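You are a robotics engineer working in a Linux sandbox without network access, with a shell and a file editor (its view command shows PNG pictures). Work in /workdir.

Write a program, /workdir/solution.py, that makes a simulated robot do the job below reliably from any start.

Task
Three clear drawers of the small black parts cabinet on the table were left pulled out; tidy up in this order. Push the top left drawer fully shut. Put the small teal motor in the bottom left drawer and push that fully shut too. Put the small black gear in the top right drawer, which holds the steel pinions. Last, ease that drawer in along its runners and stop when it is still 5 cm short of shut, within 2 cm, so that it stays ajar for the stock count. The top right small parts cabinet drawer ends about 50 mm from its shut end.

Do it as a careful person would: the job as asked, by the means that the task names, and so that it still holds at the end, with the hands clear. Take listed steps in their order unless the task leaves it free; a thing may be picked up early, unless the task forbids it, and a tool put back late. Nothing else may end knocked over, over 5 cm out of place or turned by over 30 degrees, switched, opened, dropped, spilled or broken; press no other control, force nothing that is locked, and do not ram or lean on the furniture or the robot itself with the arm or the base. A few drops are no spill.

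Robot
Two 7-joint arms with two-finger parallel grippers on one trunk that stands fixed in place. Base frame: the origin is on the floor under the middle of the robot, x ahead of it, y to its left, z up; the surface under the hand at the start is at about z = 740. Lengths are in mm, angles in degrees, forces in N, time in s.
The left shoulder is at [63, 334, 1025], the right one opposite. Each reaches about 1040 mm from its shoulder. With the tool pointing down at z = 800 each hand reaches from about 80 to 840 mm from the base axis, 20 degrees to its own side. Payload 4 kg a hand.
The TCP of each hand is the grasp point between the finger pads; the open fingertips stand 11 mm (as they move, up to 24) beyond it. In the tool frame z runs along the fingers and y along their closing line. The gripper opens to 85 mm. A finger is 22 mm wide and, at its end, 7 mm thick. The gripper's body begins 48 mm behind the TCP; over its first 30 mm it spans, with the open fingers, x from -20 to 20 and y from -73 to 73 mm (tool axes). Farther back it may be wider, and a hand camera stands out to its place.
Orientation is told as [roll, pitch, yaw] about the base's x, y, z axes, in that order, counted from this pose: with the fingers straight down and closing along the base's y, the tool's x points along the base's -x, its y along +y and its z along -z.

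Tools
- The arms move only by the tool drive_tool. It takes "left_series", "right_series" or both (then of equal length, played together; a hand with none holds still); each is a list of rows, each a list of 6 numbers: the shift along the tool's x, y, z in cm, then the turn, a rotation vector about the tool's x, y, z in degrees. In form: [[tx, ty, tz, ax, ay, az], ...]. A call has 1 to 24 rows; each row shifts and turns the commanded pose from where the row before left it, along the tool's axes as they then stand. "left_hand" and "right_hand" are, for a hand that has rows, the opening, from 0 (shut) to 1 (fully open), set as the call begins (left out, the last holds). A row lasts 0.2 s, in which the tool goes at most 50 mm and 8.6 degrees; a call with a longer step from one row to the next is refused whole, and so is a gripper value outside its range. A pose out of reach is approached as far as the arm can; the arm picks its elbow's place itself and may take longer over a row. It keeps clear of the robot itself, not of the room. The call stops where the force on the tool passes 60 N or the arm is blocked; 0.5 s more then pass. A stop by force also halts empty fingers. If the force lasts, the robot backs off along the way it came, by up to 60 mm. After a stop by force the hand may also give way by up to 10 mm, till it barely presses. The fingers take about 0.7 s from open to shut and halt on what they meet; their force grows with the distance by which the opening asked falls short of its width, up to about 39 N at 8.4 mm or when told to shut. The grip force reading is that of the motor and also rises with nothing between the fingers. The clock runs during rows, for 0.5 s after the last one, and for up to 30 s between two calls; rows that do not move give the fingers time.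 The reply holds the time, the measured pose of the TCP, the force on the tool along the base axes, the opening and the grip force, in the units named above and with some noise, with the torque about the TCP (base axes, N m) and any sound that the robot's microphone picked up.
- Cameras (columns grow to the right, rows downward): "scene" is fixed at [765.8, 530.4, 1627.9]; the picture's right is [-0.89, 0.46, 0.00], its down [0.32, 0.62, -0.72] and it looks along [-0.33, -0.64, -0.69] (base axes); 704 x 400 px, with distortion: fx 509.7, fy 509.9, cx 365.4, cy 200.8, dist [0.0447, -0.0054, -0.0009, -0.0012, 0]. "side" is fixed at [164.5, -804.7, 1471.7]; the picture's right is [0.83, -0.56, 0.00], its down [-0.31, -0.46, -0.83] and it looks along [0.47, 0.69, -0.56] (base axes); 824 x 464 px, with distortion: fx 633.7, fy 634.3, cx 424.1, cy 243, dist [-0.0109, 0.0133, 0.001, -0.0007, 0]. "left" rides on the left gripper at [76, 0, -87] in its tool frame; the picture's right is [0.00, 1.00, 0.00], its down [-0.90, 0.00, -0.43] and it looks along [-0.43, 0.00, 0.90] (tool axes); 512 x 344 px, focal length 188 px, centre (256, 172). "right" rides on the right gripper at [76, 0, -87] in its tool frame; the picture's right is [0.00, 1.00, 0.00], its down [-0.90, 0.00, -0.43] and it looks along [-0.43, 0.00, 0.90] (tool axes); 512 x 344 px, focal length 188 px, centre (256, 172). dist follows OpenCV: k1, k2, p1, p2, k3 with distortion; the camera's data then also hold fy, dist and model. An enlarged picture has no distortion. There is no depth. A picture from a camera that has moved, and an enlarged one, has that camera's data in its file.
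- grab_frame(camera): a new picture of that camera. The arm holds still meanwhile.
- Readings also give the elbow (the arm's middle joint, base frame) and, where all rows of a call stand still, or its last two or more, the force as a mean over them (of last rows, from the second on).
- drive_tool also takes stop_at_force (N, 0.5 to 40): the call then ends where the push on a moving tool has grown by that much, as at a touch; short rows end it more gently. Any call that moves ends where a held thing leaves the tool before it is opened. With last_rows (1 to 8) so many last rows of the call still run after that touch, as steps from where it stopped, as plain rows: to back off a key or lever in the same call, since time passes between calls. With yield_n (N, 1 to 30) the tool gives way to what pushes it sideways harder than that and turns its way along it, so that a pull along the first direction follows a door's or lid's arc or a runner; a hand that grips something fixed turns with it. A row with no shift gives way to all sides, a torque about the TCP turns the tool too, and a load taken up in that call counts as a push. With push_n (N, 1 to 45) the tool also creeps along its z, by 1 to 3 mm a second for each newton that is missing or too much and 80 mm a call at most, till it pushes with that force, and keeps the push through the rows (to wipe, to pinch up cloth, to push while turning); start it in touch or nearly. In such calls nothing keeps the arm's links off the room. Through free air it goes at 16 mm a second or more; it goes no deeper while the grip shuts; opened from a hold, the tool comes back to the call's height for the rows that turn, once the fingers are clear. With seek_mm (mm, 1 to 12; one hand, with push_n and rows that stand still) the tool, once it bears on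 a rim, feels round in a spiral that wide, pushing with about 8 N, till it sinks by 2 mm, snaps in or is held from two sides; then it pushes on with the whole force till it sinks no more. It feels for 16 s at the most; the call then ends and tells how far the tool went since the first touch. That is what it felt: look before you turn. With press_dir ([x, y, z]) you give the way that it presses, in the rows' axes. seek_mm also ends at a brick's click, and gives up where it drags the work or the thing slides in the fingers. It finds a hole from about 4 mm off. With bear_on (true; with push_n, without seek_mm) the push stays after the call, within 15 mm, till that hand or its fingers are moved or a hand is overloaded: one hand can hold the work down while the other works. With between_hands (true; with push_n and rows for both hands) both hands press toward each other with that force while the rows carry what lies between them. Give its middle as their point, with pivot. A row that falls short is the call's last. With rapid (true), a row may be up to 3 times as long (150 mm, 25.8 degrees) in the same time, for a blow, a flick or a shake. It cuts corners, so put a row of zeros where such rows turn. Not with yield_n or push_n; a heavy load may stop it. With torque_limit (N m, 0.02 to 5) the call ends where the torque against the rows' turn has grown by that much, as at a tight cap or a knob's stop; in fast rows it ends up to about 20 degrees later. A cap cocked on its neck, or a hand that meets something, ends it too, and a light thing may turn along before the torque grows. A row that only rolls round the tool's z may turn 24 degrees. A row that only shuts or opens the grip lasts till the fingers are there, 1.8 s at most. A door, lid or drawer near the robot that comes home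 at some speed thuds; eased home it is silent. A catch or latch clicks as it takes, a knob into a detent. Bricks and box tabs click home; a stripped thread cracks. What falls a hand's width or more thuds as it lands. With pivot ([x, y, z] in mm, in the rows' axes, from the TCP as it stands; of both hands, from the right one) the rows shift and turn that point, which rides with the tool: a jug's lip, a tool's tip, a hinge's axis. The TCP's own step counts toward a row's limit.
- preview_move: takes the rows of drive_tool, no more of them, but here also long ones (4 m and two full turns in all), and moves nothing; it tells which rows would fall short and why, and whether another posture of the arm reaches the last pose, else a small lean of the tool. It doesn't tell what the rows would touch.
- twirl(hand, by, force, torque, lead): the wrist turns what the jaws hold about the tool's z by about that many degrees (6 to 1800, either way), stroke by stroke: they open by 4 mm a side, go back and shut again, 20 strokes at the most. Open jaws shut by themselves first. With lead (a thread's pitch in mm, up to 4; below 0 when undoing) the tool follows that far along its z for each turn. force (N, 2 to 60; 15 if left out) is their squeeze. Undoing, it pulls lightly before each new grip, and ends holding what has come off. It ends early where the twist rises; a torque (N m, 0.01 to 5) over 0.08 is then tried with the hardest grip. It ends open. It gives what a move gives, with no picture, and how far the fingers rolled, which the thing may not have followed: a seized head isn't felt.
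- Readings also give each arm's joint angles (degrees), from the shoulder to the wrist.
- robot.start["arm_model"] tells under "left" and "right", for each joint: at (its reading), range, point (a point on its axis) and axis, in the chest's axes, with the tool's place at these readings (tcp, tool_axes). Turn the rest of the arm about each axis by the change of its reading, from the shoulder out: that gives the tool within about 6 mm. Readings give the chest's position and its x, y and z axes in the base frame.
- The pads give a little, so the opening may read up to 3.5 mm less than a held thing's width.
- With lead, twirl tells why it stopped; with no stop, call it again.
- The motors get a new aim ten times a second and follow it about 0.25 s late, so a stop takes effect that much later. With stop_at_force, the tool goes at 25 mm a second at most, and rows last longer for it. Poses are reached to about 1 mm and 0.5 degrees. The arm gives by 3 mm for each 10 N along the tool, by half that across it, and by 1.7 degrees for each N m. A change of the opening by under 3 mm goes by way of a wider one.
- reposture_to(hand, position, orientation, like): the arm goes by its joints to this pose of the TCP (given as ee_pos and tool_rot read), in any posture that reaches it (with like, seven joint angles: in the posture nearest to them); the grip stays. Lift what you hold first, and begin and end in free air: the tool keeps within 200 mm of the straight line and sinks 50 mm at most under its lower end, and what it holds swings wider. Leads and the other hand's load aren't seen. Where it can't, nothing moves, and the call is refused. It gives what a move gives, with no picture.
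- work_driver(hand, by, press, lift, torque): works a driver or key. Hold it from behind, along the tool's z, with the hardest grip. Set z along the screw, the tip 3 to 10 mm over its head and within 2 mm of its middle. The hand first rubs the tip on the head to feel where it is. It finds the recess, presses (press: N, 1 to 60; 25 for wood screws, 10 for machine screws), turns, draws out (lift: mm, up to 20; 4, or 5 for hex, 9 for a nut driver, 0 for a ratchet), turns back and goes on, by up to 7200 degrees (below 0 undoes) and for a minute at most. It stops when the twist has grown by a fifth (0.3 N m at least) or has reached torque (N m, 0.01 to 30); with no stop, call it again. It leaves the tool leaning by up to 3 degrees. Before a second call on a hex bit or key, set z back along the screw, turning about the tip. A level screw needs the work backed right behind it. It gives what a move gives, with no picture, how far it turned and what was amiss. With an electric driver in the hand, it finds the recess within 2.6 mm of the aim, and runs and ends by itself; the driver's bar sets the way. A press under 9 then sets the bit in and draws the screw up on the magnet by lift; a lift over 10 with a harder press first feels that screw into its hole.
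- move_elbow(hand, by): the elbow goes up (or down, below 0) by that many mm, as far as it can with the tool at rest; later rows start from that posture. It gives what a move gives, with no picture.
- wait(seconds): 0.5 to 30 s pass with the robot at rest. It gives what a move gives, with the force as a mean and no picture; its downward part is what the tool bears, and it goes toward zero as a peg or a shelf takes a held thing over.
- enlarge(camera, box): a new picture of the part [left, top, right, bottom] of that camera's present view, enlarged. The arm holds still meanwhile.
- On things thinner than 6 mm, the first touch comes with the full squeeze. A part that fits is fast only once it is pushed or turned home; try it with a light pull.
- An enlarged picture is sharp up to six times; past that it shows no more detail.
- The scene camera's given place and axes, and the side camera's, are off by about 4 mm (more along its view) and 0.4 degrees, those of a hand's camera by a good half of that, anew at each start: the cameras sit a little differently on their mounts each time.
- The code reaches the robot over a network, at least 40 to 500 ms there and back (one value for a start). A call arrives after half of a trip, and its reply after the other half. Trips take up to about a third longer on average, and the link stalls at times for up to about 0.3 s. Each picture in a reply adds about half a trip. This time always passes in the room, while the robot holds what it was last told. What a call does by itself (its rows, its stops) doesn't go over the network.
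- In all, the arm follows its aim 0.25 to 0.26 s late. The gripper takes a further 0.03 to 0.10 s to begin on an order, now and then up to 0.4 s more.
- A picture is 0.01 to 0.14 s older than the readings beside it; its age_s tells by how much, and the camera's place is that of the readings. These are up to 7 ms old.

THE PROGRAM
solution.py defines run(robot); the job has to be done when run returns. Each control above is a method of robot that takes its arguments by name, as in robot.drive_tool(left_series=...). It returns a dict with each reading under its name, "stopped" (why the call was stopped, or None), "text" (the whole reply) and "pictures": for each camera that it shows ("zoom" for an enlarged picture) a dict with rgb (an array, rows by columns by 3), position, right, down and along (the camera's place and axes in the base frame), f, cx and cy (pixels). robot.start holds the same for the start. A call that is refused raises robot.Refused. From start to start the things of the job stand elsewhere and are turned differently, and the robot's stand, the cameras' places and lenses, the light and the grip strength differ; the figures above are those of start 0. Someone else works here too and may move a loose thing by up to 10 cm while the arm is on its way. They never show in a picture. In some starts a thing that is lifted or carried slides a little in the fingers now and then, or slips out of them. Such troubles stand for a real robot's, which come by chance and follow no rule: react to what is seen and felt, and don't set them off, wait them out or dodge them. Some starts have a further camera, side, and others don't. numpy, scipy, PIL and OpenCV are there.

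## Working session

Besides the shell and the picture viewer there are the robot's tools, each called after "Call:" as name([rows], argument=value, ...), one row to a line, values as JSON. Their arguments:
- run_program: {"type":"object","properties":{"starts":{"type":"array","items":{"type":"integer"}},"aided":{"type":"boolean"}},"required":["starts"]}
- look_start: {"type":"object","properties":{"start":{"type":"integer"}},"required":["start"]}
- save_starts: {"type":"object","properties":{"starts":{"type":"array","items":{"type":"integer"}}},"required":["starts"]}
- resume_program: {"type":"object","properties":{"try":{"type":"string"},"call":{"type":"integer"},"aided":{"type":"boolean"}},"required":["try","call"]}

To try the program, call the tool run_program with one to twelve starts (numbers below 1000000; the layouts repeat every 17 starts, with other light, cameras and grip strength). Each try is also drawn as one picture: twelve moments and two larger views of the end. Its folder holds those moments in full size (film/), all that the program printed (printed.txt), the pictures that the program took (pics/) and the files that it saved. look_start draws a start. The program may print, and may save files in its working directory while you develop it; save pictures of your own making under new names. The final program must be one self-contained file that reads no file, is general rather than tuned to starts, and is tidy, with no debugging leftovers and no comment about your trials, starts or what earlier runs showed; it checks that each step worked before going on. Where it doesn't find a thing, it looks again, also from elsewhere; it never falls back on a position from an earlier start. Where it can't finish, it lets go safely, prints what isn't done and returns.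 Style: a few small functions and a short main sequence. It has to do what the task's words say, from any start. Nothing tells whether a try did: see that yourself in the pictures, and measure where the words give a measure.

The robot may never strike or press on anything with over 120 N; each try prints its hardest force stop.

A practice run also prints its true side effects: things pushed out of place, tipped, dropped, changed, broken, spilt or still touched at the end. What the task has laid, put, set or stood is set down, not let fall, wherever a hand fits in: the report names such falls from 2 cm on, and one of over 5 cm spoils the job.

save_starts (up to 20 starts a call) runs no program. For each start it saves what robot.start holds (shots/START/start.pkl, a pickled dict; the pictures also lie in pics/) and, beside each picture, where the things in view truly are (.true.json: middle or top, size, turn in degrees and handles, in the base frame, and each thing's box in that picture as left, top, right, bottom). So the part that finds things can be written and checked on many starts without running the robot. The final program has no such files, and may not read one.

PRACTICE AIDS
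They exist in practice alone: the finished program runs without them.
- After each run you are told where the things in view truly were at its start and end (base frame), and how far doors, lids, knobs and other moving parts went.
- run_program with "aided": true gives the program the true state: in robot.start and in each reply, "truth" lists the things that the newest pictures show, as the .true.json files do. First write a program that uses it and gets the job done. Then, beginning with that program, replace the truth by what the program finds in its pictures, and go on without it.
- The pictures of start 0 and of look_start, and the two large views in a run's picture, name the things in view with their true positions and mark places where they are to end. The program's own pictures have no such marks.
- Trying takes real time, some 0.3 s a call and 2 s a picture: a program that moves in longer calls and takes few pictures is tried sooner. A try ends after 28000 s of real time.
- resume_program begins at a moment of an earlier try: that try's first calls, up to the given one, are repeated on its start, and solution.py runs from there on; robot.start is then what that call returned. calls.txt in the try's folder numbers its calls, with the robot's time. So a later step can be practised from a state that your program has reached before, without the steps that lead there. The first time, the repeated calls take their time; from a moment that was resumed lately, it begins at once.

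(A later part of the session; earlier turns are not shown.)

```bash
cd /workdir && cat dev/main.py
```

```text
"""Tidy the small parts cabinet: stow the motor and the gear, shut two drawers, leave one ajar.

Lengths are in mm and angles in degrees. A pose is the point between the fingertips with the
tool's axes. The cabinet's frame starts on the table under the middle of its front, with x into
the cabinet and y to the left.
"""
from collections import namedtuple
from itertools import product

import cv2
import numpy as np
from scipy.spatial.transform import Rotation

UP = np.array([0, 0, 1.0])
TABLE = 740
CLEAR = 1130  # fingertips this high pass over everything on and beside the table
TIP, WRIST = 23, 332.5  # from the TCP to the fingertips, and from those back to the wrist
OPEN = 85
TOOL_DOWN = np.diag([-1.0, 1, -1])
HAND_CAMERA = {'position': np.array([76, 0, -87.0]), 'right': np.array([0, 1.0, 0]),
               'down': np.array([-0.902, 0, -0.431]), 'along': np.array([-0.431, 0, 0.902])}

Drawer = namedtuple('Drawer', 'name y floor')
TOP_LEFT, TOP_RIGHT = Drawer('top left', 57, 166.5), Drawer('top right', -57, 166.5)
BOTTOM_LEFT = Drawer('bottom left', 57, 11.5)
PULLED_OUT = (TOP_LEFT, BOTTOM_LEFT, TOP_RIGHT)
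LEFT_SHUT = (Drawer('middle left', 57, 89), Drawer('middle right', -57, 89),
             Drawer('bottom right', -57, 11.5))
CABINET_TOP, CABINET_DEPTH = 238, 150
LABEL_UP, LIP_UP, LIP_OUT = 48.5, 34.5, 17  # over a drawer's floor, and before its front
AJAR = 50

# teal: how much bluer than red it looks; low: the height of the fingertips when they grip it
Thing = namedtuple('Thing', 'name length width height teal low')
MOTOR, GEAR = Thing('motor', 58, 38, 33, 0.3, 14), Thing('gear', 38, 38, 13, 0, 4)
Sighting = namedtuple('Sighting', 'foot yaw picture')


class Setback(Exception):
    """A step did not work; the text tells why."""


# ---------------------------------------------------------------- geometry

def turn(yaw):
    return Rotation.from_rotvec(np.multiply.outer(yaw, UP), degrees=True).as_matrix()


def aim(yaw, tilt, spin=0):
    """Tool axes with the camera on top and the fingers leaning from straight down toward yaw."""
    lean = Rotation.from_euler('y', -tilt, degrees=True).as_matrix()
    return turn(yaw) @ lean @ TOOL_DOWN @ turn(180 + spin)


def shifted(pose, offset):
    return pose[0] + offset, pose[1]


def overhead(pose):
    return shifted(pose, max(CLEAR - pose[0][2], 0) * UP)


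def apart(a, b):
    return np.linalg.norm(np.subtract(a, b))


def grid(xs, ys, z):
    return np.stack(np.broadcast_arrays(np.asarray(xs, float)[:, None], ys, z), -1)


class Cabinet:
    def __init__(self, origin, yaw, openings=None):
        self.origin, self.yaw, self.openings = origin, yaw, openings

    def at(self, x, y, z):
        return self.origin + turn(self.yaw) @ [x, y, z]


# ---------------------------------------------------------------- reading pictures

def project(picture, points):
    offset = points - picture['position']
    depth = np.maximum(offset @ picture['along'], 1)
    x, y = offset @ picture['right'] / depth, offset @ picture['down'] / depth
    k1, k2, *_ = picture.get('dist', (0, 0))
    r = np.minimum(x * x + y * y, 1)
    scale = picture['f'] * (1 + k1 * r + k2 * r * r)
    return picture['cx'] + scale * x, picture['cy'] + scale * y


def sample(picture, image, points):
    """The image's values at these points of the room; NaN outside the picture."""
    u, v = (np.float32(a).reshape(len(a), -1) for a in project(picture, points))
    values = cv2.remap(image, u, v, cv2.INTER_LINEAR, borderValue=(np.nan,) * 3)
    return values.reshape(points.shape[:-1] + image.shape[2:])


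def colours(picture):
    """Logarithms, so that differences don't depend on the light or the camera's colour cast."""
    return np.log(np.float32(picture['rgb']) + 10)


def brightness(picture):
    return colours(picture).mean(2)


def disc(size):
    return cv2.getStructuringElement(cv2.MORPH_ELLIPSE, (max(int(size) | 1, 3),) * 2)


def best_of(score, centre, *steps):
    """The best point of a grid round centre, with its score."""
    tries = centre + np.stack(np.meshgrid(*steps), -1).reshape(-1, len(steps))
    scores = np.concatenate([score(part) for part in np.array_split(tries, len(tries) // 9999 + 1)])
    return tries[scores.argmax()], scores.max()


def peaks(scores, points, count, spacing):
    """The highest-scoring points, as indices, no two of them nearer than spacing."""
    scores = np.nan_to_num(scores, nan=-1)
    for _ in range(count):
        index = np.unravel_index(scores.argmax(), scores.shape)
        if scores[index] <= 0:
            return
        yield index
        scores[np.linalg.norm(points - points[index], axis=-1) < spacing] = -1


def outline_score(contrast):
    """Contrasts along four sides to one score, which needs every side to show."""
    sides = np.nan_to_num(contrast).mean(-1)
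    return (sides.mean(-1) + sides.min(-1)) / 2


def mount_error(picture):
    """How far a hand camera sits off its given place, in its own axes, by the open finger pads."""
    edges = [  # from, to, toward the lighter side, toward the darker side; in the tool's frame
        ((11, 42.5, -24), (11, 42.5, 7), (0, 1, 0), (-1, 0, 0)),
        ((11, 43.5, -26), (11, 48.5, -26), (0, 0, 1), (-1, 0, 0)),
        ((11, 49.5, -24), (11, 49.5, -4), (0, -1, 0), (0, 1, 0)),
        ((-11, 42.5, -22), (-11, 42.5, 5), (-1.5, 0, 0), (1.5, 0, 0)),
        ((-6, 42.5, 11), (6, 42.5, 11), (0, -1, 0), (0, 1, 0))]
    probes = np.array([[(np.linspace(a, b, 8) + 0.7 * np.array(side)) * [1, finger, 1]
                        for side in sides] for a, b, *sides in edges for finger in (1, -1)])
    grey = np.float32(picture['rgb']).mean(2)

    def score(errors):
        seen = sample({**picture, **HAND_CAMERA}, grey, probes - errors[:, None, None, None])
        contrast = (seen[:, :, 0] - seen[:, :, 1]).mean(-1)
        return (np.clip(contrast, -15, 25) + contrast / 10).mean(-1)

    error, _ = best_of(score, 0, *[np.arange(-12, 12.1)] * 3)
    error, _ = best_of(score, error, *[np.arange(-1.5, 1.6, 0.25)] * 3)
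    return [HAND_CAMERA[axis] @ error for axis in ('right', 'down', 'along')]


def dark_top_score(picture, points):
    """How well the cabinet's dark top, centred on each point of a 5 mm grid, fits the picture."""
    plan = np.nan_to_num(sample(picture, brightness(picture), points), nan=1e4)
    score = 0
    for axis, strip, half in ((0, (41, 3), 15), (1, (3, 25), 24)):
        mean = cv2.blur(plan, strip)
        mean[mean > 7] = np.nan
        for side in (1, -1):
            contrast = np.roll(mean, side * (half + 2), axis) - np.roll(mean, side * (half - 2), axis)
            score += np.nan_to_num(np.clip(contrast, -0.3, 0.5))
    return score


def cabinet_guesses(pictures):
    yaws = np.arange(-70, 71, 5)
    plan = grid(np.arange(400, 1300, 5), np.arange(-900, 900, 5), TABLE + CABINET_TOP)
    tops = np.array([plan @ turn(yaw).T for yaw in yaws])
    scores = np.array([sum(dark_top_score(p, top) for p in pictures) for top in tops])
    return [Cabinet(tops[i] - turn(yaws[i[0]]) @ [CABINET_DEPTH / 2, 0, CABINET_TOP], yaws[i[0]])
            for i in peaks(scores, tops, 3, 100)]


def label_scores(picture, image, middles, yaw, band):
    """How much brighter than its surroundings a drawer's label would be at each of the middles."""
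    def border(grow):
        sides = [np.linspace((0, -27, s * (7 + grow)), (0, 27, s * (7 + grow)), 8) for s in (1, -1)]
        ends = [np.linspace((0, s * (31 + grow), -4), (0, s * (31 + grow), 4), 8) for s in (1, -1)]
        return sample(picture, image, middles[..., None, None, :] + (sides + ends) @ turn(yaw).T)
    return outline_score(border(-band) - border(band))


def read_labels(picture, cabinet):
    """Fit the cabinet and its drawers' openings to the labels; also tell how clearly each shows."""
    pixels_per_mm = picture['f'] / apart(cabinet.origin, picture['position'])
    blank = cv2.morphologyEx(brightness(picture), cv2.MORPH_CLOSE, disc(3.5 * pixels_per_mm))
    for step, band in ((2, 2.2), (0.5, 1)):
        xs, ys, fits = np.arange(-150, 30, step), step * np.arange(-12, 13), []
        for yaw in cabinet.yaw + step * np.arange(-4, 5):
            scores = {d: label_scores(picture, blank, cabinet.origin + grid(
                xs, ys + d.y, d.floor + LABEL_UP) @ turn(yaw).T, yaw, band)
                for d in PULLED_OUT + LEFT_SHUT}
            front = sum(np.maximum(scores[d], 0) for d in LEFT_SHUT) * (abs(xs) <= 12 * step)[:, None]
            total = front + sum(scores[d].max(0) for d in PULLED_OUT)
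            i, j = np.unravel_index(total.argmax(), total.shape)
            openings = {d: xs[i] - xs[scores[d][:, j].argmax()] for d in PULLED_OUT}
            clarity = {'front': front[i, j], **{d: scores[d][:, j].max() for d in PULLED_OUT}}
            origin = cabinet.origin + turn(yaw) @ [xs[i], ys[j], 0]
            fits.append((total[i, j], Cabinet(origin, yaw, openings), clarity))
        _, cabinet, clarity = max(fits, key=lambda fit: fit[0])
    return cabinet, clarity


def shade(thing, image):
    """One value for each colour, which is lower on the thing than on what it lies on."""
    return image[..., 0] + 5 * thing.teal * (image[..., 0] - image[..., 2])


def has_colour(thing, difference, slack=0.0):
    """Whether this is the thing's colour, as a difference from what it lies on."""
    red, green, blue = np.moveaxis(difference, -1, 0)
    if thing.teal:
        return (0.1 - slack < green - red) & (green - red < 0.5) & (blue - green > 0.04 - slack)
    return (green < -0.6 + slack) & (abs(green - red) < 0.13) & (abs(blue - green) < 0.15)


def likely_spots(picture, thing):
    """Places on the table that show a patch of about the thing's size and colour."""
    points = grid(np.arange(150, 1050, 4), np.arange(-900, 900, 4), TABLE + thing.height / 2)
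    plan = cv2.GaussianBlur(sample(picture, colours(picture), points), (0, 0), thing.length / 18)
    ring = (turn(np.arange(0, 360, 30)) @ [(thing.length + thing.height + 35) / 8, 0, 0])[:, :2]
    around = np.array([np.roll(plan, step, (0, 1)) for step in ring.round().astype(int)])
    scores = np.sort(shade(thing, around), 0)[2] - shade(thing, plan) - 0.25
    scores *= has_colour(thing, plan - np.median(around, 0), slack=0.06)
    return [points[i] - thing.height / 2 * UP for i in peaks(scores, points, 4, 40)]


def rim(thing):
    """Points round the thing's foot and their outward directions, as four sides of eight."""
    if thing.length == thing.width:
        outward = turn(np.arange(32) * 360 / 32)[:, :, 0].reshape(4, 8, 3)
        return outward * thing.width / 2, outward
    sides = turn([0, 90, 180, 270])[:, None]
    points = sides[..., 0] + sides[..., 1] * np.linspace(-0.75, 0.75, 8)[:, None]
    return points * [thing.length / 2, thing.width / 2, 0], sides[..., 0].repeat(8, 1)


def recognise(picture, thing, near, span=25):
    """Fit the thing's outline within span of a point on the surface it would lie on; or None."""
    pixels_per_mm = picture['f'] / apart(near, picture['position'])
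    image = cv2.GaussianBlur(colours(picture), (0, 0), max(0.7 * pixels_per_mm, 0.5))
    shades, (edge, outward) = shade(thing, image), rim(thing)

    def score(tries, band):
        axes = turn(tries[:, 2]).swapaxes(1, 2)[:, None]
        points, out = edge @ axes + (tries * [1, 1, 0] + near[2] * UP)[:, None, None], outward @ axes
        points[..., 2] += thing.height * (np.sum(out * (picture['position'] - points), -1) < 0)
        outside, inside = (sample(picture, shades, points + b * out) for b in (band, -band))
        return outline_score(np.clip(outside - inside, -0.3, 0.9))

    wide, fine = np.arange(-span, span + 1, 2.5), np.arange(-3, 3.1, 0.5)
    yaws = [0] if thing.length == thing.width else np.arange(-90, 90, 7.5)
    fit, _ = best_of(lambda tries: score(tries, 3.5), near * [1, 1, 0], wide, wide, yaws)
    fit, clarity = best_of(lambda tries: score(tries, 2), fit, fine, fine, 2 * fine)
    foot, axes = np.array([*fit[:2], near[2]]), turn(fit[2]).T
    top = np.concatenate([edge * k for k in (0.5, 0.7, 0.85)]) + thing.height * UP
    own, around = (sample(picture, image, points @ axes + foot).reshape(-1, 3)
                   for points in (top, edge + 25 * outward))
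    darker_half = own[np.argsort(own[:, 0])[:len(own) // 2]].mean(0)
    if clarity > (0.22 if thing.teal else 0.4) and has_colour(thing, darker_half - np.nanmedian(around, 0)):
        return Sighting(foot, fit[2], picture)
    return None


def clutter(seen, azimuth):
    """How much there is to see where the open fingers would come down on either side."""
    patch = grid(np.arange(-16, 17, 2), np.r_[-74:-33:2, 34:75:2], 0) @ turn(azimuth).T + seen.foot
    return np.nanstd(sample(seen.picture, brightness(seen.picture), patch))


def free_spot(picture, cabinet, drawer, aside):
    """Of the places in the drawer that the hand fits into, the one farthest from the parts there."""
    xs, ys = np.arange(-100, 20), np.arange(-70, 71)
    plan = grid(xs, ys + drawer.y, drawer.floor + 10) @ turn(cabinet.yaw).T + cabinet.origin
    floor = cv2.blur(np.nan_to_num(sample(picture, brightness(picture), plan), nan=4), (3, 3))
    dark = np.uint8(cv2.morphologyEx(floor, cv2.MORPH_BLACKHAT, disc(29)) > 0.2)
    parts = cv2.morphologyEx(dark, cv2.MORPH_OPEN, disc(10))
    room = np.minimum(cv2.distanceTransform(1 - parts, cv2.DIST_L2, 5), 27) + abs(ys) / 10
    room[(xs < -35) | (xs > -21)], room[:, abs(ys) > aside] = -1, -1
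    i, j = np.unravel_index(room.argmax(), room.shape)
    return xs[i], ys[j]


# ---------------------------------------------------------------- the robot

class Camera:
    def __init__(self, robot, name):
        self.robot, self.name, self.error = robot, name, np.zeros(3)

    def corrected(self, picture):
        axes = np.array([picture[axis] for axis in ('right', 'down', 'along')])
        return {**picture, 'position': picture['position'] + self.error @ axes}

    def picture(self):
        return self.corrected(self.robot.grab_frame(camera=self.name)['pictures'][self.name])

    def close_up(self, point, radius, picture=None):
        """An enlarged picture of what lies within radius of the point, or else the whole one."""
        picture = picture or self.picture()
        middle, size = np.array(project(picture, point)), picture['rgb'].shape[1::-1]
        half = picture['f'] * radius / max((point - picture['position']) @ picture['along'], 1)
        low, high = np.clip([middle - half, middle + half], 0, size).astype(int)
        if min(high - low) < 16:
            return picture
        reply = self.robot.enlarge(camera=self.name, box=[*low.tolist(), *high.tolist()])
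        return self.corrected(reply['pictures']['zoom'])


class Arm:
    def __init__(self, robot, hand):
        self.robot, self.hand, self.camera = robot, hand, Camera(robot, hand)
        self.side = 1 if hand == 'left' else -1
        self.shoulder = np.add(robot.start['chest position'], [63, 334 * self.side, 0])
< truncated lines 320-328 >
...ply[self.hand + '_finger_gap']

    def rows(self, path, step, twist):
        rows, tcps = [], [(tip - TIP * axes[:, 2], axes) for tip, axes in [self.pose(), *path]]
        for (start, axes), (end, end_axes) in zip(tcps, tcps[1:]):
            spin = Rotation.from_matrix(axes.T @ end_axes).as_rotvec(degrees=True)
            n = int(max(apart(start, end) / step, np.linalg.norm(spin) / twist)) + 1
            for i in range(n):
                now = axes @ Rotation.from_rotvec(spin * i / n, degrees=True).as_matrix()
                rows.append((np.r_[(end - start) @ now / 10, spin] / n).tolist())
        return rows

    def reaches(self, path):
        if not all(275 < apart(tip - WRIST * axes[:, 2], self.shoulder) < 729 for tip, axes in path):
            return False
        reply = self.robot.preview_move(**{self.hand + '_series': self.rows(path, 1000, 360)})
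        return 'every row is in reach' in reply['text']

    def drive(self, path, step=45, **options):
        """Follow the path; tell why that stopped early, if it did."""
        rows, self.parked = self.rows(path, step, 8), False
        for i in range(0, len(rows), 24):
            self.reply = self.robot.drive_tool(**{self.hand + '_series': rows[i:i + 24]}, **options)
            if self.reply['stopped']:
                break
        return self.reply['stopped']

    def go(self, *path, step=45):
        """Follow a path through free air."""
        stopped = self.drive(path, step)
        if stopped or apart(self.pose()[0], path[-1][0]) > 15:
            raise Setback(f'the {self.hand} hand did not get there ({stopped})')

    def enter(self, pose, step=30):
        """Go where the hand has to come out the same way."""
        self.way_back.insert(0, self.pose())
        self.go(pose, step=step)

    def feel(self, pose, step, force):
        """Creep toward the pose till something touches; tell how far short of it that left the hand."""
        self.way_back.insert(0, self.pose())
        self.drive([pose], step, stop_at_force=force)
        return apart(self.pose()[0], pose[0])

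    def grip(self, gap):
        self.reply = self.robot.drive_tool(
            **{self.hand + '_series': [[0] * 6], self.hand + '_hand': min(gap / OPEN, 1)})

    def back_out(self):
        path, self.way_back = self.way_back, []
        if path and self.drive(path[:1], step=12):
            self.drive(path[:1], step=12)
        if path[1:]:
            self.drive(path[1:], step=25)

    def park(self):
        """Come out and up, open the hand and rest it high up on its own side, looking down."""
        if self.parked:
            return
        self.back_out()
        if self.pose()[0][2] < CLEAR - 20 and self.drive([overhead(self.pose())]):
            self.drive([overhead(self.pose())])
        self.grip(OPEN)
        self.reply = self.robot.reposture_to(hand=self.hand, position=[380, 370 * self.side, 1250],
                                             orientation=[0, 0, 180], like=[0, 5, 0, 65, 0, 110, 0])
        self.parked = True


class Rig:
    def __init__(self, robot):
        self.arms = [Arm(robot, 'left'), Arm(robot, 'right')]
        fixed = [Camera(robot, name) for name in ('scene', 'side') if name in robot.start['pictures']]
        self.cameras = [arm.camera for arm in self.arms] + fixed

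    def park(self):
        for arm in self.arms:
            arm.park()

    def nearest(self, point):
        return sorted(self.arms, key=lambda arm: apart(arm.shoulder, point))

    def look_out(self, x, y, inward, tilt):
        """Hold both hands high over the table, each on its own side."""
        for arm in self.arms:
            arm.go((np.array([x, y * arm.side, 1270]), aim(-inward * arm.side, tilt)))

    def calibrate(self):
        self.park()
        for arm in self.arms:
            arm.camera.error = np.array(mount_error(arm.camera.picture()))

    def close_up(self, views, point, radius):
        """An enlarged picture from the first of these arms and poses that is in reach."""
        for arm, pose in views:
            if arm.reaches([overhead(pose), pose]):
                arm.go(overhead(pose), pose)
                picture = arm.camera.close_up(point, radius)
                arm.park()
                return picture
        raise Setback('no hand gets a view of the cabinet')


# ---------------------------------------------------------------- looking

def inspect(rig, cabinet):
    """The cabinet's place and its drawers' openings, as seen from right in front of it."""
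    for back, high in ((350, 350), (375, 330), (330, 380)):
        views = [(arm, aim(cabinet.yaw + 14 * side, 35, -90 * side))
                 for arm in rig.nearest(cabinet.origin) for side in (-arm.side, arm.side)]
        views = [(arm, (cabinet.at(-back, 0, high) - axes @ [76, 0, -110], axes)) for arm, axes in views]
        seen, clarity = read_labels(rig.close_up(views, cabinet.at(-60, 0, 150), 145), cabinet)
        if min(clarity.values()) > 0.12:
            return seen
    raise Setback("the drawers' labels can't be made out")


def find_cabinet(rig):
    for lookout in ((500, 330, 15, 55), (450, 250, -10, 60), (400, 200, 25, 70)):
        rig.look_out(*lookout)
        pictures = [camera.picture() for camera in rig.cameras]
        for guess, (camera, picture) in product(cabinet_guesses(pictures), zip(rig.cameras, pictures)):
            _, clarity = read_labels(camera.close_up(guess.at(-50, 0, 140), 180, picture), guess)
            if min(clarity[TOP_LEFT], clarity[TOP_RIGHT]) > 0.17:
                rig.park()
                return inspect(rig, guess)
    raise Setback("the cabinet can't be found")


def find(rig, thing):
    """Where the thing lies on the table, once two viewpoints agree on it."""
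    earlier = []
    for lookout in (None, (520, 220, 10, 25), (480, 330, -25, 35), (560, 200, 35, 10)):
        if lookout:
            rig.look_out(*lookout)
        for camera in rig.cameras[:2] if lookout else rig.cameras:
            picture, here = camera.picture(), []
            for spot in likely_spots(picture, thing):
                seen = recognise(camera.close_up(spot, 85, picture), thing, spot, span=30)
                agreeing = [other for other in earlier if seen and apart(seen.foot, other.foot) < 20]
                if agreeing:
                    rig.park()
                    return min(seen, *agreeing, key=lambda s: apart(s.foot, s.picture['position']))
                here += [seen] if seen else []
            earlier += here
    raise Setback(f"the {thing.name} can't be found")


def look_into(rig, cabinet, drawer):
    tip = cabinet.at(-150, drawer.y, CABINET_TOP + 70)
    views = [(arm, (tip, aim(cabinet.yaw, tilt))) for tilt in (30, 42, 55) for arm in rig.nearest(tip)]
    return rig.close_up(views, cabinet.at(-50, drawer.y, drawer.floor), 80)


# ---------------------------------------------------------------- doing

def push_once(rig, cabinet, drawer, goal):
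    """Push on the drawer's lip with shut fingers; tell whether its catch clicked."""
    y = drawer.y + (12 if drawer == TOP_LEFT else 0)  # keeps the hand off the open drawer beside it
    z, now = drawer.floor + LIP_UP, cabinet.openings[drawer]
    leans = ((0, 55), (0, 50), (0, 62), (-20, 55), (20, 55))
    for arm, (yaw, tilt) in product(rig.nearest(cabinet.at(0, y, z)), leans):
        def at(opening, above=0):
            return cabinet.at(-LIP_OUT - opening, y, z + above), aim(cabinet.yaw + yaw, tilt)
        if arm.reaches([overhead(at(190)), at(now + 30, 60), at(now + 15), at(goal - 6)]):
            break
    else:
        raise Setback(f'no hand reaches the {drawer.name} drawer')
    arm.grip(0)
    arm.go(overhead(at(190)))
    arm.enter(at(now + 30, 60), step=45)
    arm.enter(at(now + 15), step=20)
    if arm.feel(at(min(goal + 10, now)), step=5, force=6) < 5:
        arm.feel(at(goal or -6), step=1.5, force=6)
    clicked = 'click' in str(arm.reply.get('heard'))
    if clicked and not goal:
        inward = turn(cabinet.yaw)[:, 0]
        cabinet.origin = cabinet.origin + inward * np.clip((arm.pose()[0] - at(0)[0]) @ inward, -6, 6)
    arm.way_back = [at(goal + 25), at(goal + 60, 30), overhead(at(190))]
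    arm.park()
    return clicked


def push(rig, cabinet, drawer, goal):
    """Push the drawer in till it is seen to be open by goal."""
    for _ in range(3):
        clicked = push_once(rig, cabinet, drawer, goal)
        cabinet.openings = inspect(rig, cabinet).openings
        left = cabinet.openings[drawer] - goal
        if left < (8 if goal or clicked else 2):
            break
    if not -17 < left < (17 if goal else 8):
        raise Setback(f'the {drawer.name} drawer is open by {left + goal:.0f} mm')


def holding_pose(foot, thing, axes):
    """The pose at which the pads' lowest corners are beside a thing that lies at foot."""
    return foot + thing.low * UP + 11 * axes[:, 0], axes


def way_in(cabinet, drawer, thing, spot, tilt):
    """The poses that lower a thing into a drawer: before it, over it, in it and on its floor."""
    x, y, yaw, spin = spot
    axes = aim(cabinet.yaw + yaw, tilt, spin)
    down = holding_pose(cabinet.at(x, drawer.y + y, drawer.floor), thing, axes)
    slant = turn(cabinet.yaw) @ [-0.36 if x > -45 else 0, 0, 1]  # clears the cabinet's front
    over = shifted(down, slant * (94 - thing.low))
    return [shifted(over, turn(cabinet.yaw + yaw) @ [-170, 0, 0]), over, shifted(down, slant * 35), down]


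def choose_spot(picture, cabinet, drawer, thing, attempt):
    """Where in the drawer the thing goes, with the hand's yaw and spin that fit in there."""
    if thing == MOTOR:
        return -cabinet.openings[drawer] / 2 - 3, -3, -18, 0
    x, y = free_spot(picture, cabinet, drawer, aside=13 - 3 * (attempt % 4))
    return x, y, 0.75 * y, 1.3 * y


def plan_grasp(rig, cabinet, drawer, thing, seen, spot, attempt):
    """An arm, the tool's axes for the grasp, and the way into the drawer, all in reach."""
    for flatter, tilt, arm in product((8, 16, 30), range(28 if thing == MOTOR else 24, 47, 3),
                                      rig.nearest(seen.foot)):
        path = way_in(cabinet, drawer, thing, spot, tilt)
        toward = np.degrees(np.arctan2(*(seen.foot - arm.shoulder)[1::-1]))
        if thing == MOTOR:
            along = toward + (seen.yaw - toward + 90) % 180 - 90
            azimuths = [along, along + 180]
        else:
            azimuths = toward + np.roll([0, 30, -30, 60, -60, 90, -90], -attempt)
            azimuths = sorted(azimuths, key=lambda azimuth: clutter(seen, azimuth) // 0.12)
        for axes in (aim(azimuth, max(tilt - flatter, 3)) for azimuth in azimuths):
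            grasp = holding_pose(seen.foot, thing, axes)
            if arm.reaches([shifted(grasp, 220 * UP), grasp, shifted(grasp, 80 * UP), *path]):
                return arm, axes, path
    raise Setback(f'no hand reaches the {thing.name}')


def holds(arm, thing):
    return thing.width - 9 < arm.gap() < thing.width + 7


def pick(arm, thing, seen, axes):
    """Take the thing, looking again on the way down; return the pose at which it was gripped."""
    def grasp():
        return holding_pose(seen.foot - 2 * np.cross(axes[:, 1], -UP), thing, axes)

    def look_again(tolerance):
        again = recognise(arm.camera.close_up(seen.foot + 10 * UP, 70), thing, seen.foot)
        if not again or apart(again.foot, seen.foot) > tolerance:
            raise Setback(f'the {thing.name} is not where it was')
        return again

    arm.go(shifted(grasp(), 220 * UP))
    arm.grip(64)
    arm.go(shifted(grasp(), 75 * UP))
    seen = look_again(25)
    if thing == MOTOR:
        heading = np.degrees(np.arctan2(-axes[0, 1], axes[1, 1]))
        axes = turn((seen.yaw - heading + 90) % 180 - 90) @ axes
    arm.go(shifted(grasp(), 55 * UP), step=15)
    if arm.feel(grasp(), step=4, force=5) > thing.height / 3:
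        raise Setback(f'something is in the way beside the {thing.name}')
    look_again(8)
    arm.grip(0)
    if not holds(arm, thing):
        arm.grip(64)
        raise Setback(f'the fingers missed the {thing.name}')
    return arm.pose()


def set_down(arm, thing, pose, slack):
    """Lower the thing till it or the hand touches, and let go if that is low enough."""
    if arm.feel(pose, step=2, force=2.5) > slack or not holds(arm, thing):
        raise Setback(f'the {thing.name} did not get down')
    arm.grip(arm.gap() + 7)
    arm.back_out()


def carry(arm, thing, gripped, path):
    """Take the held thing into the drawer, or failing that back to where it lay."""
    before, over, inside, down = path
    lifted, arm.way_back = shifted(gripped, 80 * UP), []
    try:
        arm.go(lifted, step=20)
        if not holds(arm, thing):
            raise Setback(f'the {thing.name} slipped out')
        arm.go(before, step=30)
        arm.enter(over)
        arm.enter(inside, step=12)
        set_down(arm, thing, down, slack=27)
    except (Setback, arm.robot.Refused):
        arm.back_out()
        if holds(arm, thing):
            arm.drive([lifted, shifted(gripped, 25 * UP)], step=20)
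            set_down(arm, thing, gripped, slack=np.inf)
        raise


def put(rig, cabinet, thing, drawer):
    """Bring the thing into the drawer, starting over till it is seen lying there."""
    middle, why = cabinet.at(-cabinet.openings[drawer] / 2, drawer.y, drawer.floor), None
    for attempt in range(9):
        picture = look_into(rig, cabinet, drawer)
        if recognise(picture, thing, middle, span=45):
            return
        if attempt == 8:
            raise Setback(f'the {thing.name} is not in the {drawer.name} drawer ({why})')
        seen, spot = find(rig, thing), choose_spot(picture, cabinet, drawer, thing, attempt)
        arm, axes, path = plan_grasp(rig, cabinet, drawer, thing, seen, spot, attempt)
        try:
            carry(arm, thing, pick(arm, thing, seen, axes), path)
        except Setback as setback:
            why = setback
        arm.park()


def run(robot):
    rig = Rig(robot)
    steps = [('shut the top left drawer', push, TOP_LEFT, 0),
             ('put the motor in the bottom left drawer', put, MOTOR, BOTTOM_LEFT),
             ('shut the bottom left drawer', push, BOTTOM_LEFT, 0),
             ('put the gear in the top right drawer', put, GEAR, TOP_RIGHT),
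             ('leave the top right drawer ajar', push, TOP_RIGHT, AJAR)]
    try:
        rig.calibrate()
        cabinet = find_cabinet(rig)
        while steps:
            _, action, *arguments = steps[0]
            action(rig, cabinet, *arguments)
            steps.pop(0)
        print(f'Done; the top right drawer is open by {cabinet.openings[TOP_RIGHT]:.0f} mm.')
    except (Setback, robot.Refused) as reason:
        print(f'Stopped: {reason}. Not done:', '; '.join(step[0] for step in steps))
        try:
            rig.park()
        except robot.Refused as refusal:
            print(f'The hands stay where they are: {refusal}')
```

```bash
cd /workdir && cat dev/harness.py && ls runs | tail -30 && ls runs/008_start34 runs/008_start34/pics | head -150
```

```text
# ---- development harness
import time as _time, pickle as _pickle, traceback as _tb
_log = open('log.txt', 'w'); _T = {}; _last = {}
def _p(*a): _log.write(' '.join(map(str, a)) + '\n'); _log.flush()
def _r(a, n=1): return np.round(np.asarray(a, float), n).tolist()
_NAME = {'motor': 'spare motor', 'gear': 'small spur gear'}
class _Proxy:
    def __init__(s, robot): s._robot = robot; s.start = robot.start; s.Refused = robot.Refused; s.n = 0; s.note(robot.start)
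    def note(s, r):
        for t in r.get('truth', []): _T[t['name']] = t
    def __getattr__(s, name):
        def call(**kw):
            s.n += 1; _last['n'] = s.n
            try: r = getattr(s._robot, name)(**kw)
            except s.Refused as e: _p(f'  #{s.n} REFUSED', name, e); raise
            s.note(r)
            if name == 'preview_move':
                if 'every row is in reach' not in r['text']: _p(f'  #{s.n} preview', r['text'][:200])
            elif name in ('drive_tool', 'reposture_to'):
                h = kw.get('hand') or ('left' if 'left_series' in kw else 'right')
                R = Rotation.from_euler('xyz', r[h + '_tool_rot'], degrees=True).as_matrix() @ TOOL_DOWN
                _p(f"  #{s.n} t={r['time_s']} {h[0]}", 'park' if name[0] == 'r' else ('grip' if h + '_hand' in kw else 'feel' if 'stop_at_force' in kw else 'go'), _r(r[h + '_ee_pos'] + TIP * R[:, 2]), 'gap', r[h + '_finger_gap'],
                   'j', np.round(r[h + '_joint angles']).astype(int).tolist(), 'elb', round(r[h + '_elbow'][2]), (r['stopped'] or '').replace('the force on the tool changed by as much as was asked', 'touch').split(';')[0], r.get('heard') or '')
            return r
        return call
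def _wrap(name, show):
    f = globals()[name]
    def g(*a, **k):
        t = _time.process_time(); r = f(*a, **k); _p(f"{name}[#{_last.get('n')} {_time.process_time() - t:.1f}s]", show(r, *a, **k)); return r
    globals()[name] = g
def _cab(c): return f"{_r(c.origin[:2])} yaw {c.yaw} {c.openings and _r(list(c.openings.values()))}"
def _true(thing): t = _T.get(_NAME[thing.name]); return t and (t['centre'], t['yaw'], t['tilt'])
_wrap('mount_error', lambda r, *a: _r(r))
_wrap('cabinet_guesses', lambda r, *a: [_cab(c) for c in r])
_wrap('read_labels', lambda r, *a: (_cab(r[0]), _r(list(r[1].values()), 2), [_T[n].get('now') for n in (d.name + ' small parts cabinet drawer' for d in PULLED_OUT) if n in _T]))
_wrap('recognise', lambda r, p, th, near, **k: (th.name, 'near', _r(near, 0), r and (_r(r.foot), float(r.yaw)), _true(th)))
_wrap('choose_spot', lambda r, *a: _r(r))
_wrap('plan_grasp', lambda r, *a: (r[0].hand, 'az', round(np.degrees(np.arctan2(r[1][1, 2], r[1][0, 2]))), 'lean', round(np.degrees(np.arccos(-r[1][2, 2]))), 'tilt', round(np.degrees(np.arccos(-r[2][0][1][2, 2]))), 'down', _r(r[2][-1][0])))
def _init(self, text): Exception.__init__(self, text); _p('SETBACK', text)
Setback.__init__ = _init
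_run = run
def run(robot):
    try: _run(_Proxy(robot))
    except Exception: _p(_tb.format_exc()); raise
002_start0
003_start0
004_start0
005_start0
006_start1
006_start11
006_start12
006_start5
006_start8
006_start9
007_start19
007_start20
007_start21
007_start23
007_start24
007_start27
007_start30
007_start31
007_start32
007_start33
008_start34
008_start42
runs/008_start34:
calls.txt
film
film.png
log.txt
pics
printed.txt
solution.py

runs/008_start34/pics:
000_left.json
000_left.png
000_right.json
000_right.png
000_scene.json
000_scene.png
000_side.json
000_side.png
007_left.json
007_left.png
008_right.json
008_right.png
012_left.json
012_left.png
013_right.json
013_right.png
014_scene.json
014_scene.png
015_side.json
015_side.png
016_zoom.json
016_zoom.png
017_zoom.json
017_zoom.png
026_right.json
026_right.png
027_zoom.json
027_zoom.png
050_right.json
050_right.png
051_zoom.json
051_zoom.png
059_right.json
059_right.png
060_zoom.json
060_zoom.png
065_left.json
065_left.png
066_zoom.json
066_zoom.png
067_zoom.json
067_zoom.png
068_right.json
068_right.png
069_zoom.json
069_zoom.png
076_right.json
076_right.png
077_zoom.json
077_zoom.png
081_right.json
081_right.png
082_zoom.json
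082_zoom.png
101_right.json
101_right.png
102_zoom.json
102_zoom.png
123_right.json
123_right.png
124_zoom.json
124_zoom.png
131_right.json
131_right.png
132_zoom.json
132_zoom.png
136_left.json
136_left.png
137_zoom.json
137_zoom.png
138_zoom.json
138_zoom.png
139_right.json
139_right.png
140_zoom.json
140_zoom.png
141_zoom.json
141_zoom.png
147_right.json
147_right.png
148_zoom.json
148_zoom.png
151_right.json
151_right.png
152_zoom.json
152_zoom.png
163_right.json
163_right.png
164_zoom.json
164_zoom.png
168_left.json
168_left.png
169_zoom.json
169_zoom.png
170_right.json
170_right.png
171_zoom.json
171_zoom.png
172_zoom.json
172_zoom.png
173_zoom.json
173_zoom.png
174_zoom.json
174_zoom.png
175_scene.json
175_scene.png
176_zoom.json
176_zoom.png
177_zoom.json
177_zoom.png
178_zoom.json
178_zoom.png
179_zoom.json
179_zoom.png
180_side.json
180_side.png
181_zoom.json
181_zoom.png
182_zoom.json
182_zoom.png
183_zoom.json
183_zoom.png
184_zoom.json
184_zoom.png
187_left.json
187_left.png
188_zoom.json
188_zoom.png
189_zoom.json
189_zoom.png
190_zoom.json
190_zoom.png
191_zoom.json
191_zoom.png
192_right.json
192_right.png
193_zoom.json
193_zoom.png
194_zoom.json
194_zoom.png
```

```bash
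cd /workdir && sed -n 316,332p dev/main.py && sed -n '/gear/,$p' runs/008_start34/log.txt | cut -c1-220 | head -90; cat runs/008_start34/printed.txt
```

```text
        self.robot, self.hand, self.camera = robot, hand, Camera(robot, hand)
        self.side = 1 if hand == 'left' else -1
        self.shoulder = np.add(robot.start['chest position'], [63, 334 * self.side, 0])
        self.reply, self.way_back, self.parked = robot.start, [], False

    def pose(self):
        axes = Rotation.from_euler('xyz', self.reply[self.hand + '_tool_rot'], degrees=True)
        axes = axes.as_matrix() @ TOOL_DOWN
        return self.reply[self.hand + '_ee_pos'] + TIP * axes[:, 2], axes

    def gap(self):
        return self.reply[self.hand + '_finger_gap']

    def rows(self, path, step, twist):
        rows, tcps = [], [(tip - TIP * axes[:, 2], axes) for tip, axes in [self.pose(), *path]]
        for (start, axes), (end, end_axes) in zip(tcps, tcps[1:]):
            spin = Rotation.from_matrix(axes.T @ end_axes).as_rotvec(degrees=True)
recognise[#109 0.0s] ('gear', 'near', [775.0, -337.0, 906.0], None, ([361.0, -146.0, 746.0], -40.0, 0))
recognise[#111 0.0s] ('gear', 'near', [366.0, -144.0, 740.0], ([360.5, -146.0, 740.0], 4.0), ([361.0, -146.0, 746.0], -40.0, 0))
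recognise[#112 0.0s] ('gear', 'near', [550.0, 828.0, 740.0], None, ([361.0, -146.0, 746.0], -40.0, 0))
recognise[#114 0.0s] ('gear', 'near', [310.0, -828.0, 740.0], None, ([361.0, -146.0, 746.0], -40.0, 0))
recognise[#115 0.0s] ('gear', 'near', [366.0, -148.0, 740.0], ([360.5, -146.5, 740.0], 3.0), ([361.0, -146.0, 746.0], -40.0, 0))
choose_spot[#115 0.0s] [-21.0, -13.0, -9.8, -16.9]
plan_grasp[#116 0.0s] ('right', 'az', 62, 'lean', 16, 'tilt', 24, 'down', [818.8, -348.5, 914.8])
  #117 t=203.3 r go [362.0, -137.8, 966.8] gap 85.2 j [10, 2, -14, 118, -13, 48, 47] elb 1447  
  #118 t=204.3 r grip [362.2, -138.0, 966.7] gap 64.3 j [9, 2, -14, 118, -13, 48, 47] elb 1442  
  #119 t=205.8 r go [365.2, -138.8, 823.0] gap 64.3 j [9, 21, -16, 133, -16, 16, 53] elb 1420  
recognise[#121 0.0s] ('gear', 'near', [360.0, -146.0, 740.0], ([362.0, -146.5, 740.0], 0.0), ([361.0, -146.0, 746.0], -40.0, 0))
  #122 t=207.1 r go [365.6, -139.8, 801.5] gap 64.3 j [9, 24, -17, 134, -16, 10, 54] elb 1406  
  #123 t=210.5 r feel [367.5, -137.0, 746.4] gap 64.3 j [9, 35, -19, 136, -15, -2, 54] elb 1370  
recognise[#125 0.0s] ('gear', 'near', [362.0, -146.0, 740.0], ([362.0, -146.0, 740.0], -2.0), ([361.0, -146.0, 746.0], -40.0, 0))
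  #126 t=212.5 r grip [367.7, -137.1, 746.8] gap 38.5 j [9, 35, -19, 136, -15, -2, 54] elb 1370  
  #127 t=214.1 r go [366.6, -138.2, 827.0] gap 38.5 j [9, 20, -16, 132, -15, 16, 52] elb 1419  
  #128 t=217.5 r go [619.9, -319.6, 1004.4] gap 0.0 j [14, 19, 14, 93, 0, 46, 5] elb 1423 stopped in row 12 (right hand): the held thing left the tool thud
SETBACK the right hand did not get there (stopped in row 12 (right hand): the held thing left the tool; the commanded pose is now the measured one)
  #129 t=218.7 r go [619.2, -319.5, 1131.2] gap 0.0 j [14, 16, 14, 74, 0, 68, 6] elb 1430  
  #130 t=220.3 r grip [619.3, -319.6, 1131.0] gap 85.1 j [14, 16, 14, 74, 0, 68, 6] elb 1426  
  #131 t=223.3 r park [379.7, -369.9, 1227.2] gap 85.1 j [1, 4, 9, 65, -1, 111, 8] elb 1442  
  #133 t=225.8 r go [679.2, -335.1, 1048.4] gap 85.1 j [4, 21, 6, 84, -4, 46, 4] elb 1420  
  #136 t=227.4 r go [678.8, -336.4, 1128.3] gap 85.1 j [3, 19, 7, 71, -4, 60, 3] elb 1421  
  #137 t=228.2 r grip [678.9, -336.5, 1127.8] gap 85.1 j [3, 20, 7, 71, -4, 60, 3] elb 1421  
  #138 t=231.6 r park [379.8, -370.6, 1227.2] gap 85.1 j [-1, 4, 8, 65, -1, 112, 8] elb 1444  
recognise[#138 0.0s] ('gear', 'near', [775.0, -337.0, 906.0], None, ([647.0, -409.0, 746.0], -70.0, 0))
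recognise[#140 0.0s] ('gear', 'near', [550.0, 828.0, 740.0], None, ([647.0, -409.0, 746.0], -70.0, 0))
recognise[#142 0.0s] ('gear', 'near', [314.0, -832.0, 740.0], None, ([647.0, -409.0, 746.0], -70.0, 0))
recognise[#143 0.0s] ('gear', 'near', [446.0, -844.0, 740.0], None, ([647.0, -409.0, 746.0], -70.0, 0))
recognise[#144 0.0s] ('gear', 'near', [270.0, -688.0, 740.0], None, ([647.0, -409.0, 746.0], -70.0, 0))
recognise[#145 0.0s] ('gear', 'near', [406.0, -836.0, 740.0], None, ([647.0, -409.0, 746.0], -70.0, 0))
recognise[#147 0.0s] ('gear', 'near', [182.0, -624.0, 740.0], None, ([647.0, -409.0, 746.0], -70.0, 0))
recognise[#148 0.0s] ('gear', 'near', [410.0, -452.0, 740.0], None, ([647.0, -409.0, 746.0], -70.0, 0))
recognise[#149 0.0s] ('gear', 'near', [1046.0, -472.0, 740.0], None, ([647.0, -409.0, 746.0], -70.0, 0))
recognise[#150 0.0s] ('gear', 'near', [766.0, -536.0, 740.0], None, ([647.0, -409.0, 746.0], -70.0, 0))
recognise[#152 0.0s] ('gear', 'near', [710.0, -368.0, 740.0], None, ([647.0, -409.0, 746.0], -70.0, 0))
recognise[#153 0.0s] ('gear', 'near', [154.0, -148.0, 740.0], None, ([647.0, -409.0, 746.0], -70.0, 0))
recognise[#154 0.0s] ('gear', 'near', [386.0, -20.0, 740.0], None, ([647.0, -409.0, 746.0], -70.0, 0))
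recognise[#155 0.0s] ('gear', 'near', [662.0, 20.0, 740.0], None, ([647.0, -409.0, 746.0], -70.0, 0))
  #156 t=236.1 l go [520.5, 219.7, 1271.8] gap 85.0 j [10, 7, -6, 58, 3, 90, -5] elb 1444  
  #157 t=238.4 r go [519.0, -220.6, 1270.3] gap 85.1 j [13, 6, -2, 59, 2, 90, -4] elb 1443  
recognise[#159 0.0s] ('gear', 'near', [802.0, 644.0, 740.0], None, ([647.0, -409.0, 746.0], -70.0, 0))
recognise[#160 0.0s] ('gear', 'near', [182.0, 420.0, 740.0], None, ([647.0, -409.0, 746.0], -70.0, 0))
recognise[#161 0.0s] ('gear', 'near', [558.0, 836.0, 740.0], None, ([647.0, -409.0, 746.0], -70.0, 0))
recognise[#162 0.0s] ('gear', 'near', [358.0, -568.0, 740.0], None, ([647.0, -409.0, 746.0], -70.0, 0))
recognise[#164 0.0s] ('gear', 'near', [166.0, 88.0, 740.0], None, ([647.0, -409.0, 746.0], -70.0, 0))
recognise[#165 0.0s] ('gear', 'near', [346.0, -780.0, 740.0], None, ([647.0, -409.0, 746.0], -70.0, 0))
recognise[#166 0.0s] ('gear', 'near', [438.0, -792.0, 740.0], None, ([647.0, -409.0, 746.0], -70.0, 0))
recognise[#167 0.0s] ('gear', 'near', [298.0, -672.0, 740.0], None, ([647.0, -409.0, 746.0], -70.0, 0))
  #168 t=241.6 l go [479.8, 330.7, 1269.3] gap 85.0 j [10, -6, -6, 78, 21, 80, -39] elb 1444  
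  #169 t=244.0 r go [481.2, -328.8, 1269.4] gap 85.1 j [13, -5, -4, 77, 23, 81, -41] elb 1445  
recognise[#171 0.0s] ('gear', 'near', [182.0, 432.0, 740.0], None, ([647.0, -409.0, 746.0], -70.0, 0))
recognise[#172 0.0s] ('gear', 'near', [806.0, 636.0, 740.0], None, ([647.0, -409.0, 746.0], -70.0, 0))
recognise[#173 0.0s] ('gear', 'near', [554.0, 832.0, 740.0], None, ([647.0, -409.0, 746.0], -70.0, 0))
recognise[#174 0.0s] ('gear', 'near', [334.0, -120.0, 740.0], None, ([647.0, -409.0, 746.0], -70.0, 0))
recognise[#176 0.0s] ('gear', 'near', [322.0, -836.0, 740.0], None, ([647.0, -409.0, 746.0], -70.0, 0))
recognise[#177 0.0s] ('gear', 'near', [458.0, -848.0, 740.0], None, ([647.0, -409.0, 746.0], -70.0, 0))
recognise[#178 0.0s] ('gear', 'near', [162.0, -588.0, 740.0], None, ([647.0, -409.0, 746.0], -70.0, 0))
recognise[#179 0.0s] ('gear', 'near', [462.0, 60.0, 740.0], None, ([647.0, -409.0, 746.0], -70.0, 0))
  #180 t=248.1 l go [556.0, 207.6, 1268.8] gap 85.0 j [8, 29, -13, 22, 5, 118, 16] elb 1392  
  #181 t=250.7 r go [554.9, -207.8, 1270.8] gap 85.1 j [12, 28, 3, 23, -6, 117, 18] elb 1397  
recognise[#183 0.0s] ('gear', 'near', [794.0, 644.0, 740.0], None, ([647.0, -409.0, 746.0], -70.0, 0))
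recognise[#184 0.0s] ('gear', 'near', [186.0, 412.0, 740.0], None, ([647.0, -409.0, 746.0], -70.0, 0))
recognise[#185 0.0s] ('gear', 'near', [558.0, 836.0, 740.0], None, ([647.0, -409.0, 746.0], -70.0, 0))
recognise[#186 0.0s] ('gear', 'near', [666.0, 740.0, 740.0], None, ([647.0, -409.0, 746.0], -70.0, 0))
recognise[#188 0.0s] ('gear', 'near', [402.0, -856.0, 740.0], None, ([647.0, -409.0, 746.0], -70.0, 0))
recognise[#189 0.0s] ('gear', 'near', [170.0, -756.0, 740.0], None, ([647.0, -409.0, 746.0], -70.0, 0))
recognise[#190 0.0s] ('gear', 'near', [322.0, -604.0, 740.0], None, ([647.0, -409.0, 746.0], -70.0, 0))
recognise[#191 0.0s] ('gear', 'near', [206.0, -48.0, 740.0], None, ([647.0, -409.0, 746.0], -70.0, 0))
SETBACK the gear can't be found
  #192 t=253.2 l grip [555.9, 207.8, 1268.9] gap 85.0 j [8, 29, -13, 22, 5, 118, 15] elb 1394  
  #193 t=255.8 l park [379.7, 369.8, 1227.0] gap 85.0 j [-7, 4, 0, 64, 0, 112, 7] elb 1447  
  #194 t=256.6 r grip [555.3, -207.9, 1271.3] gap 85.1 j [12, 28, 3, 22, -6, 118, 18] elb 1398  
  #195 t=259.3 r park [380.3, -369.5, 1226.8] gap 85.1 j [-3, 4, 5, 65, 0, 111, 8] elb 1444  
Stopped: the gear can't be found. Not done: put the gear in the top right drawer; leave the top right drawer ajar
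```

View /workdir/runs/008_start34/film.png

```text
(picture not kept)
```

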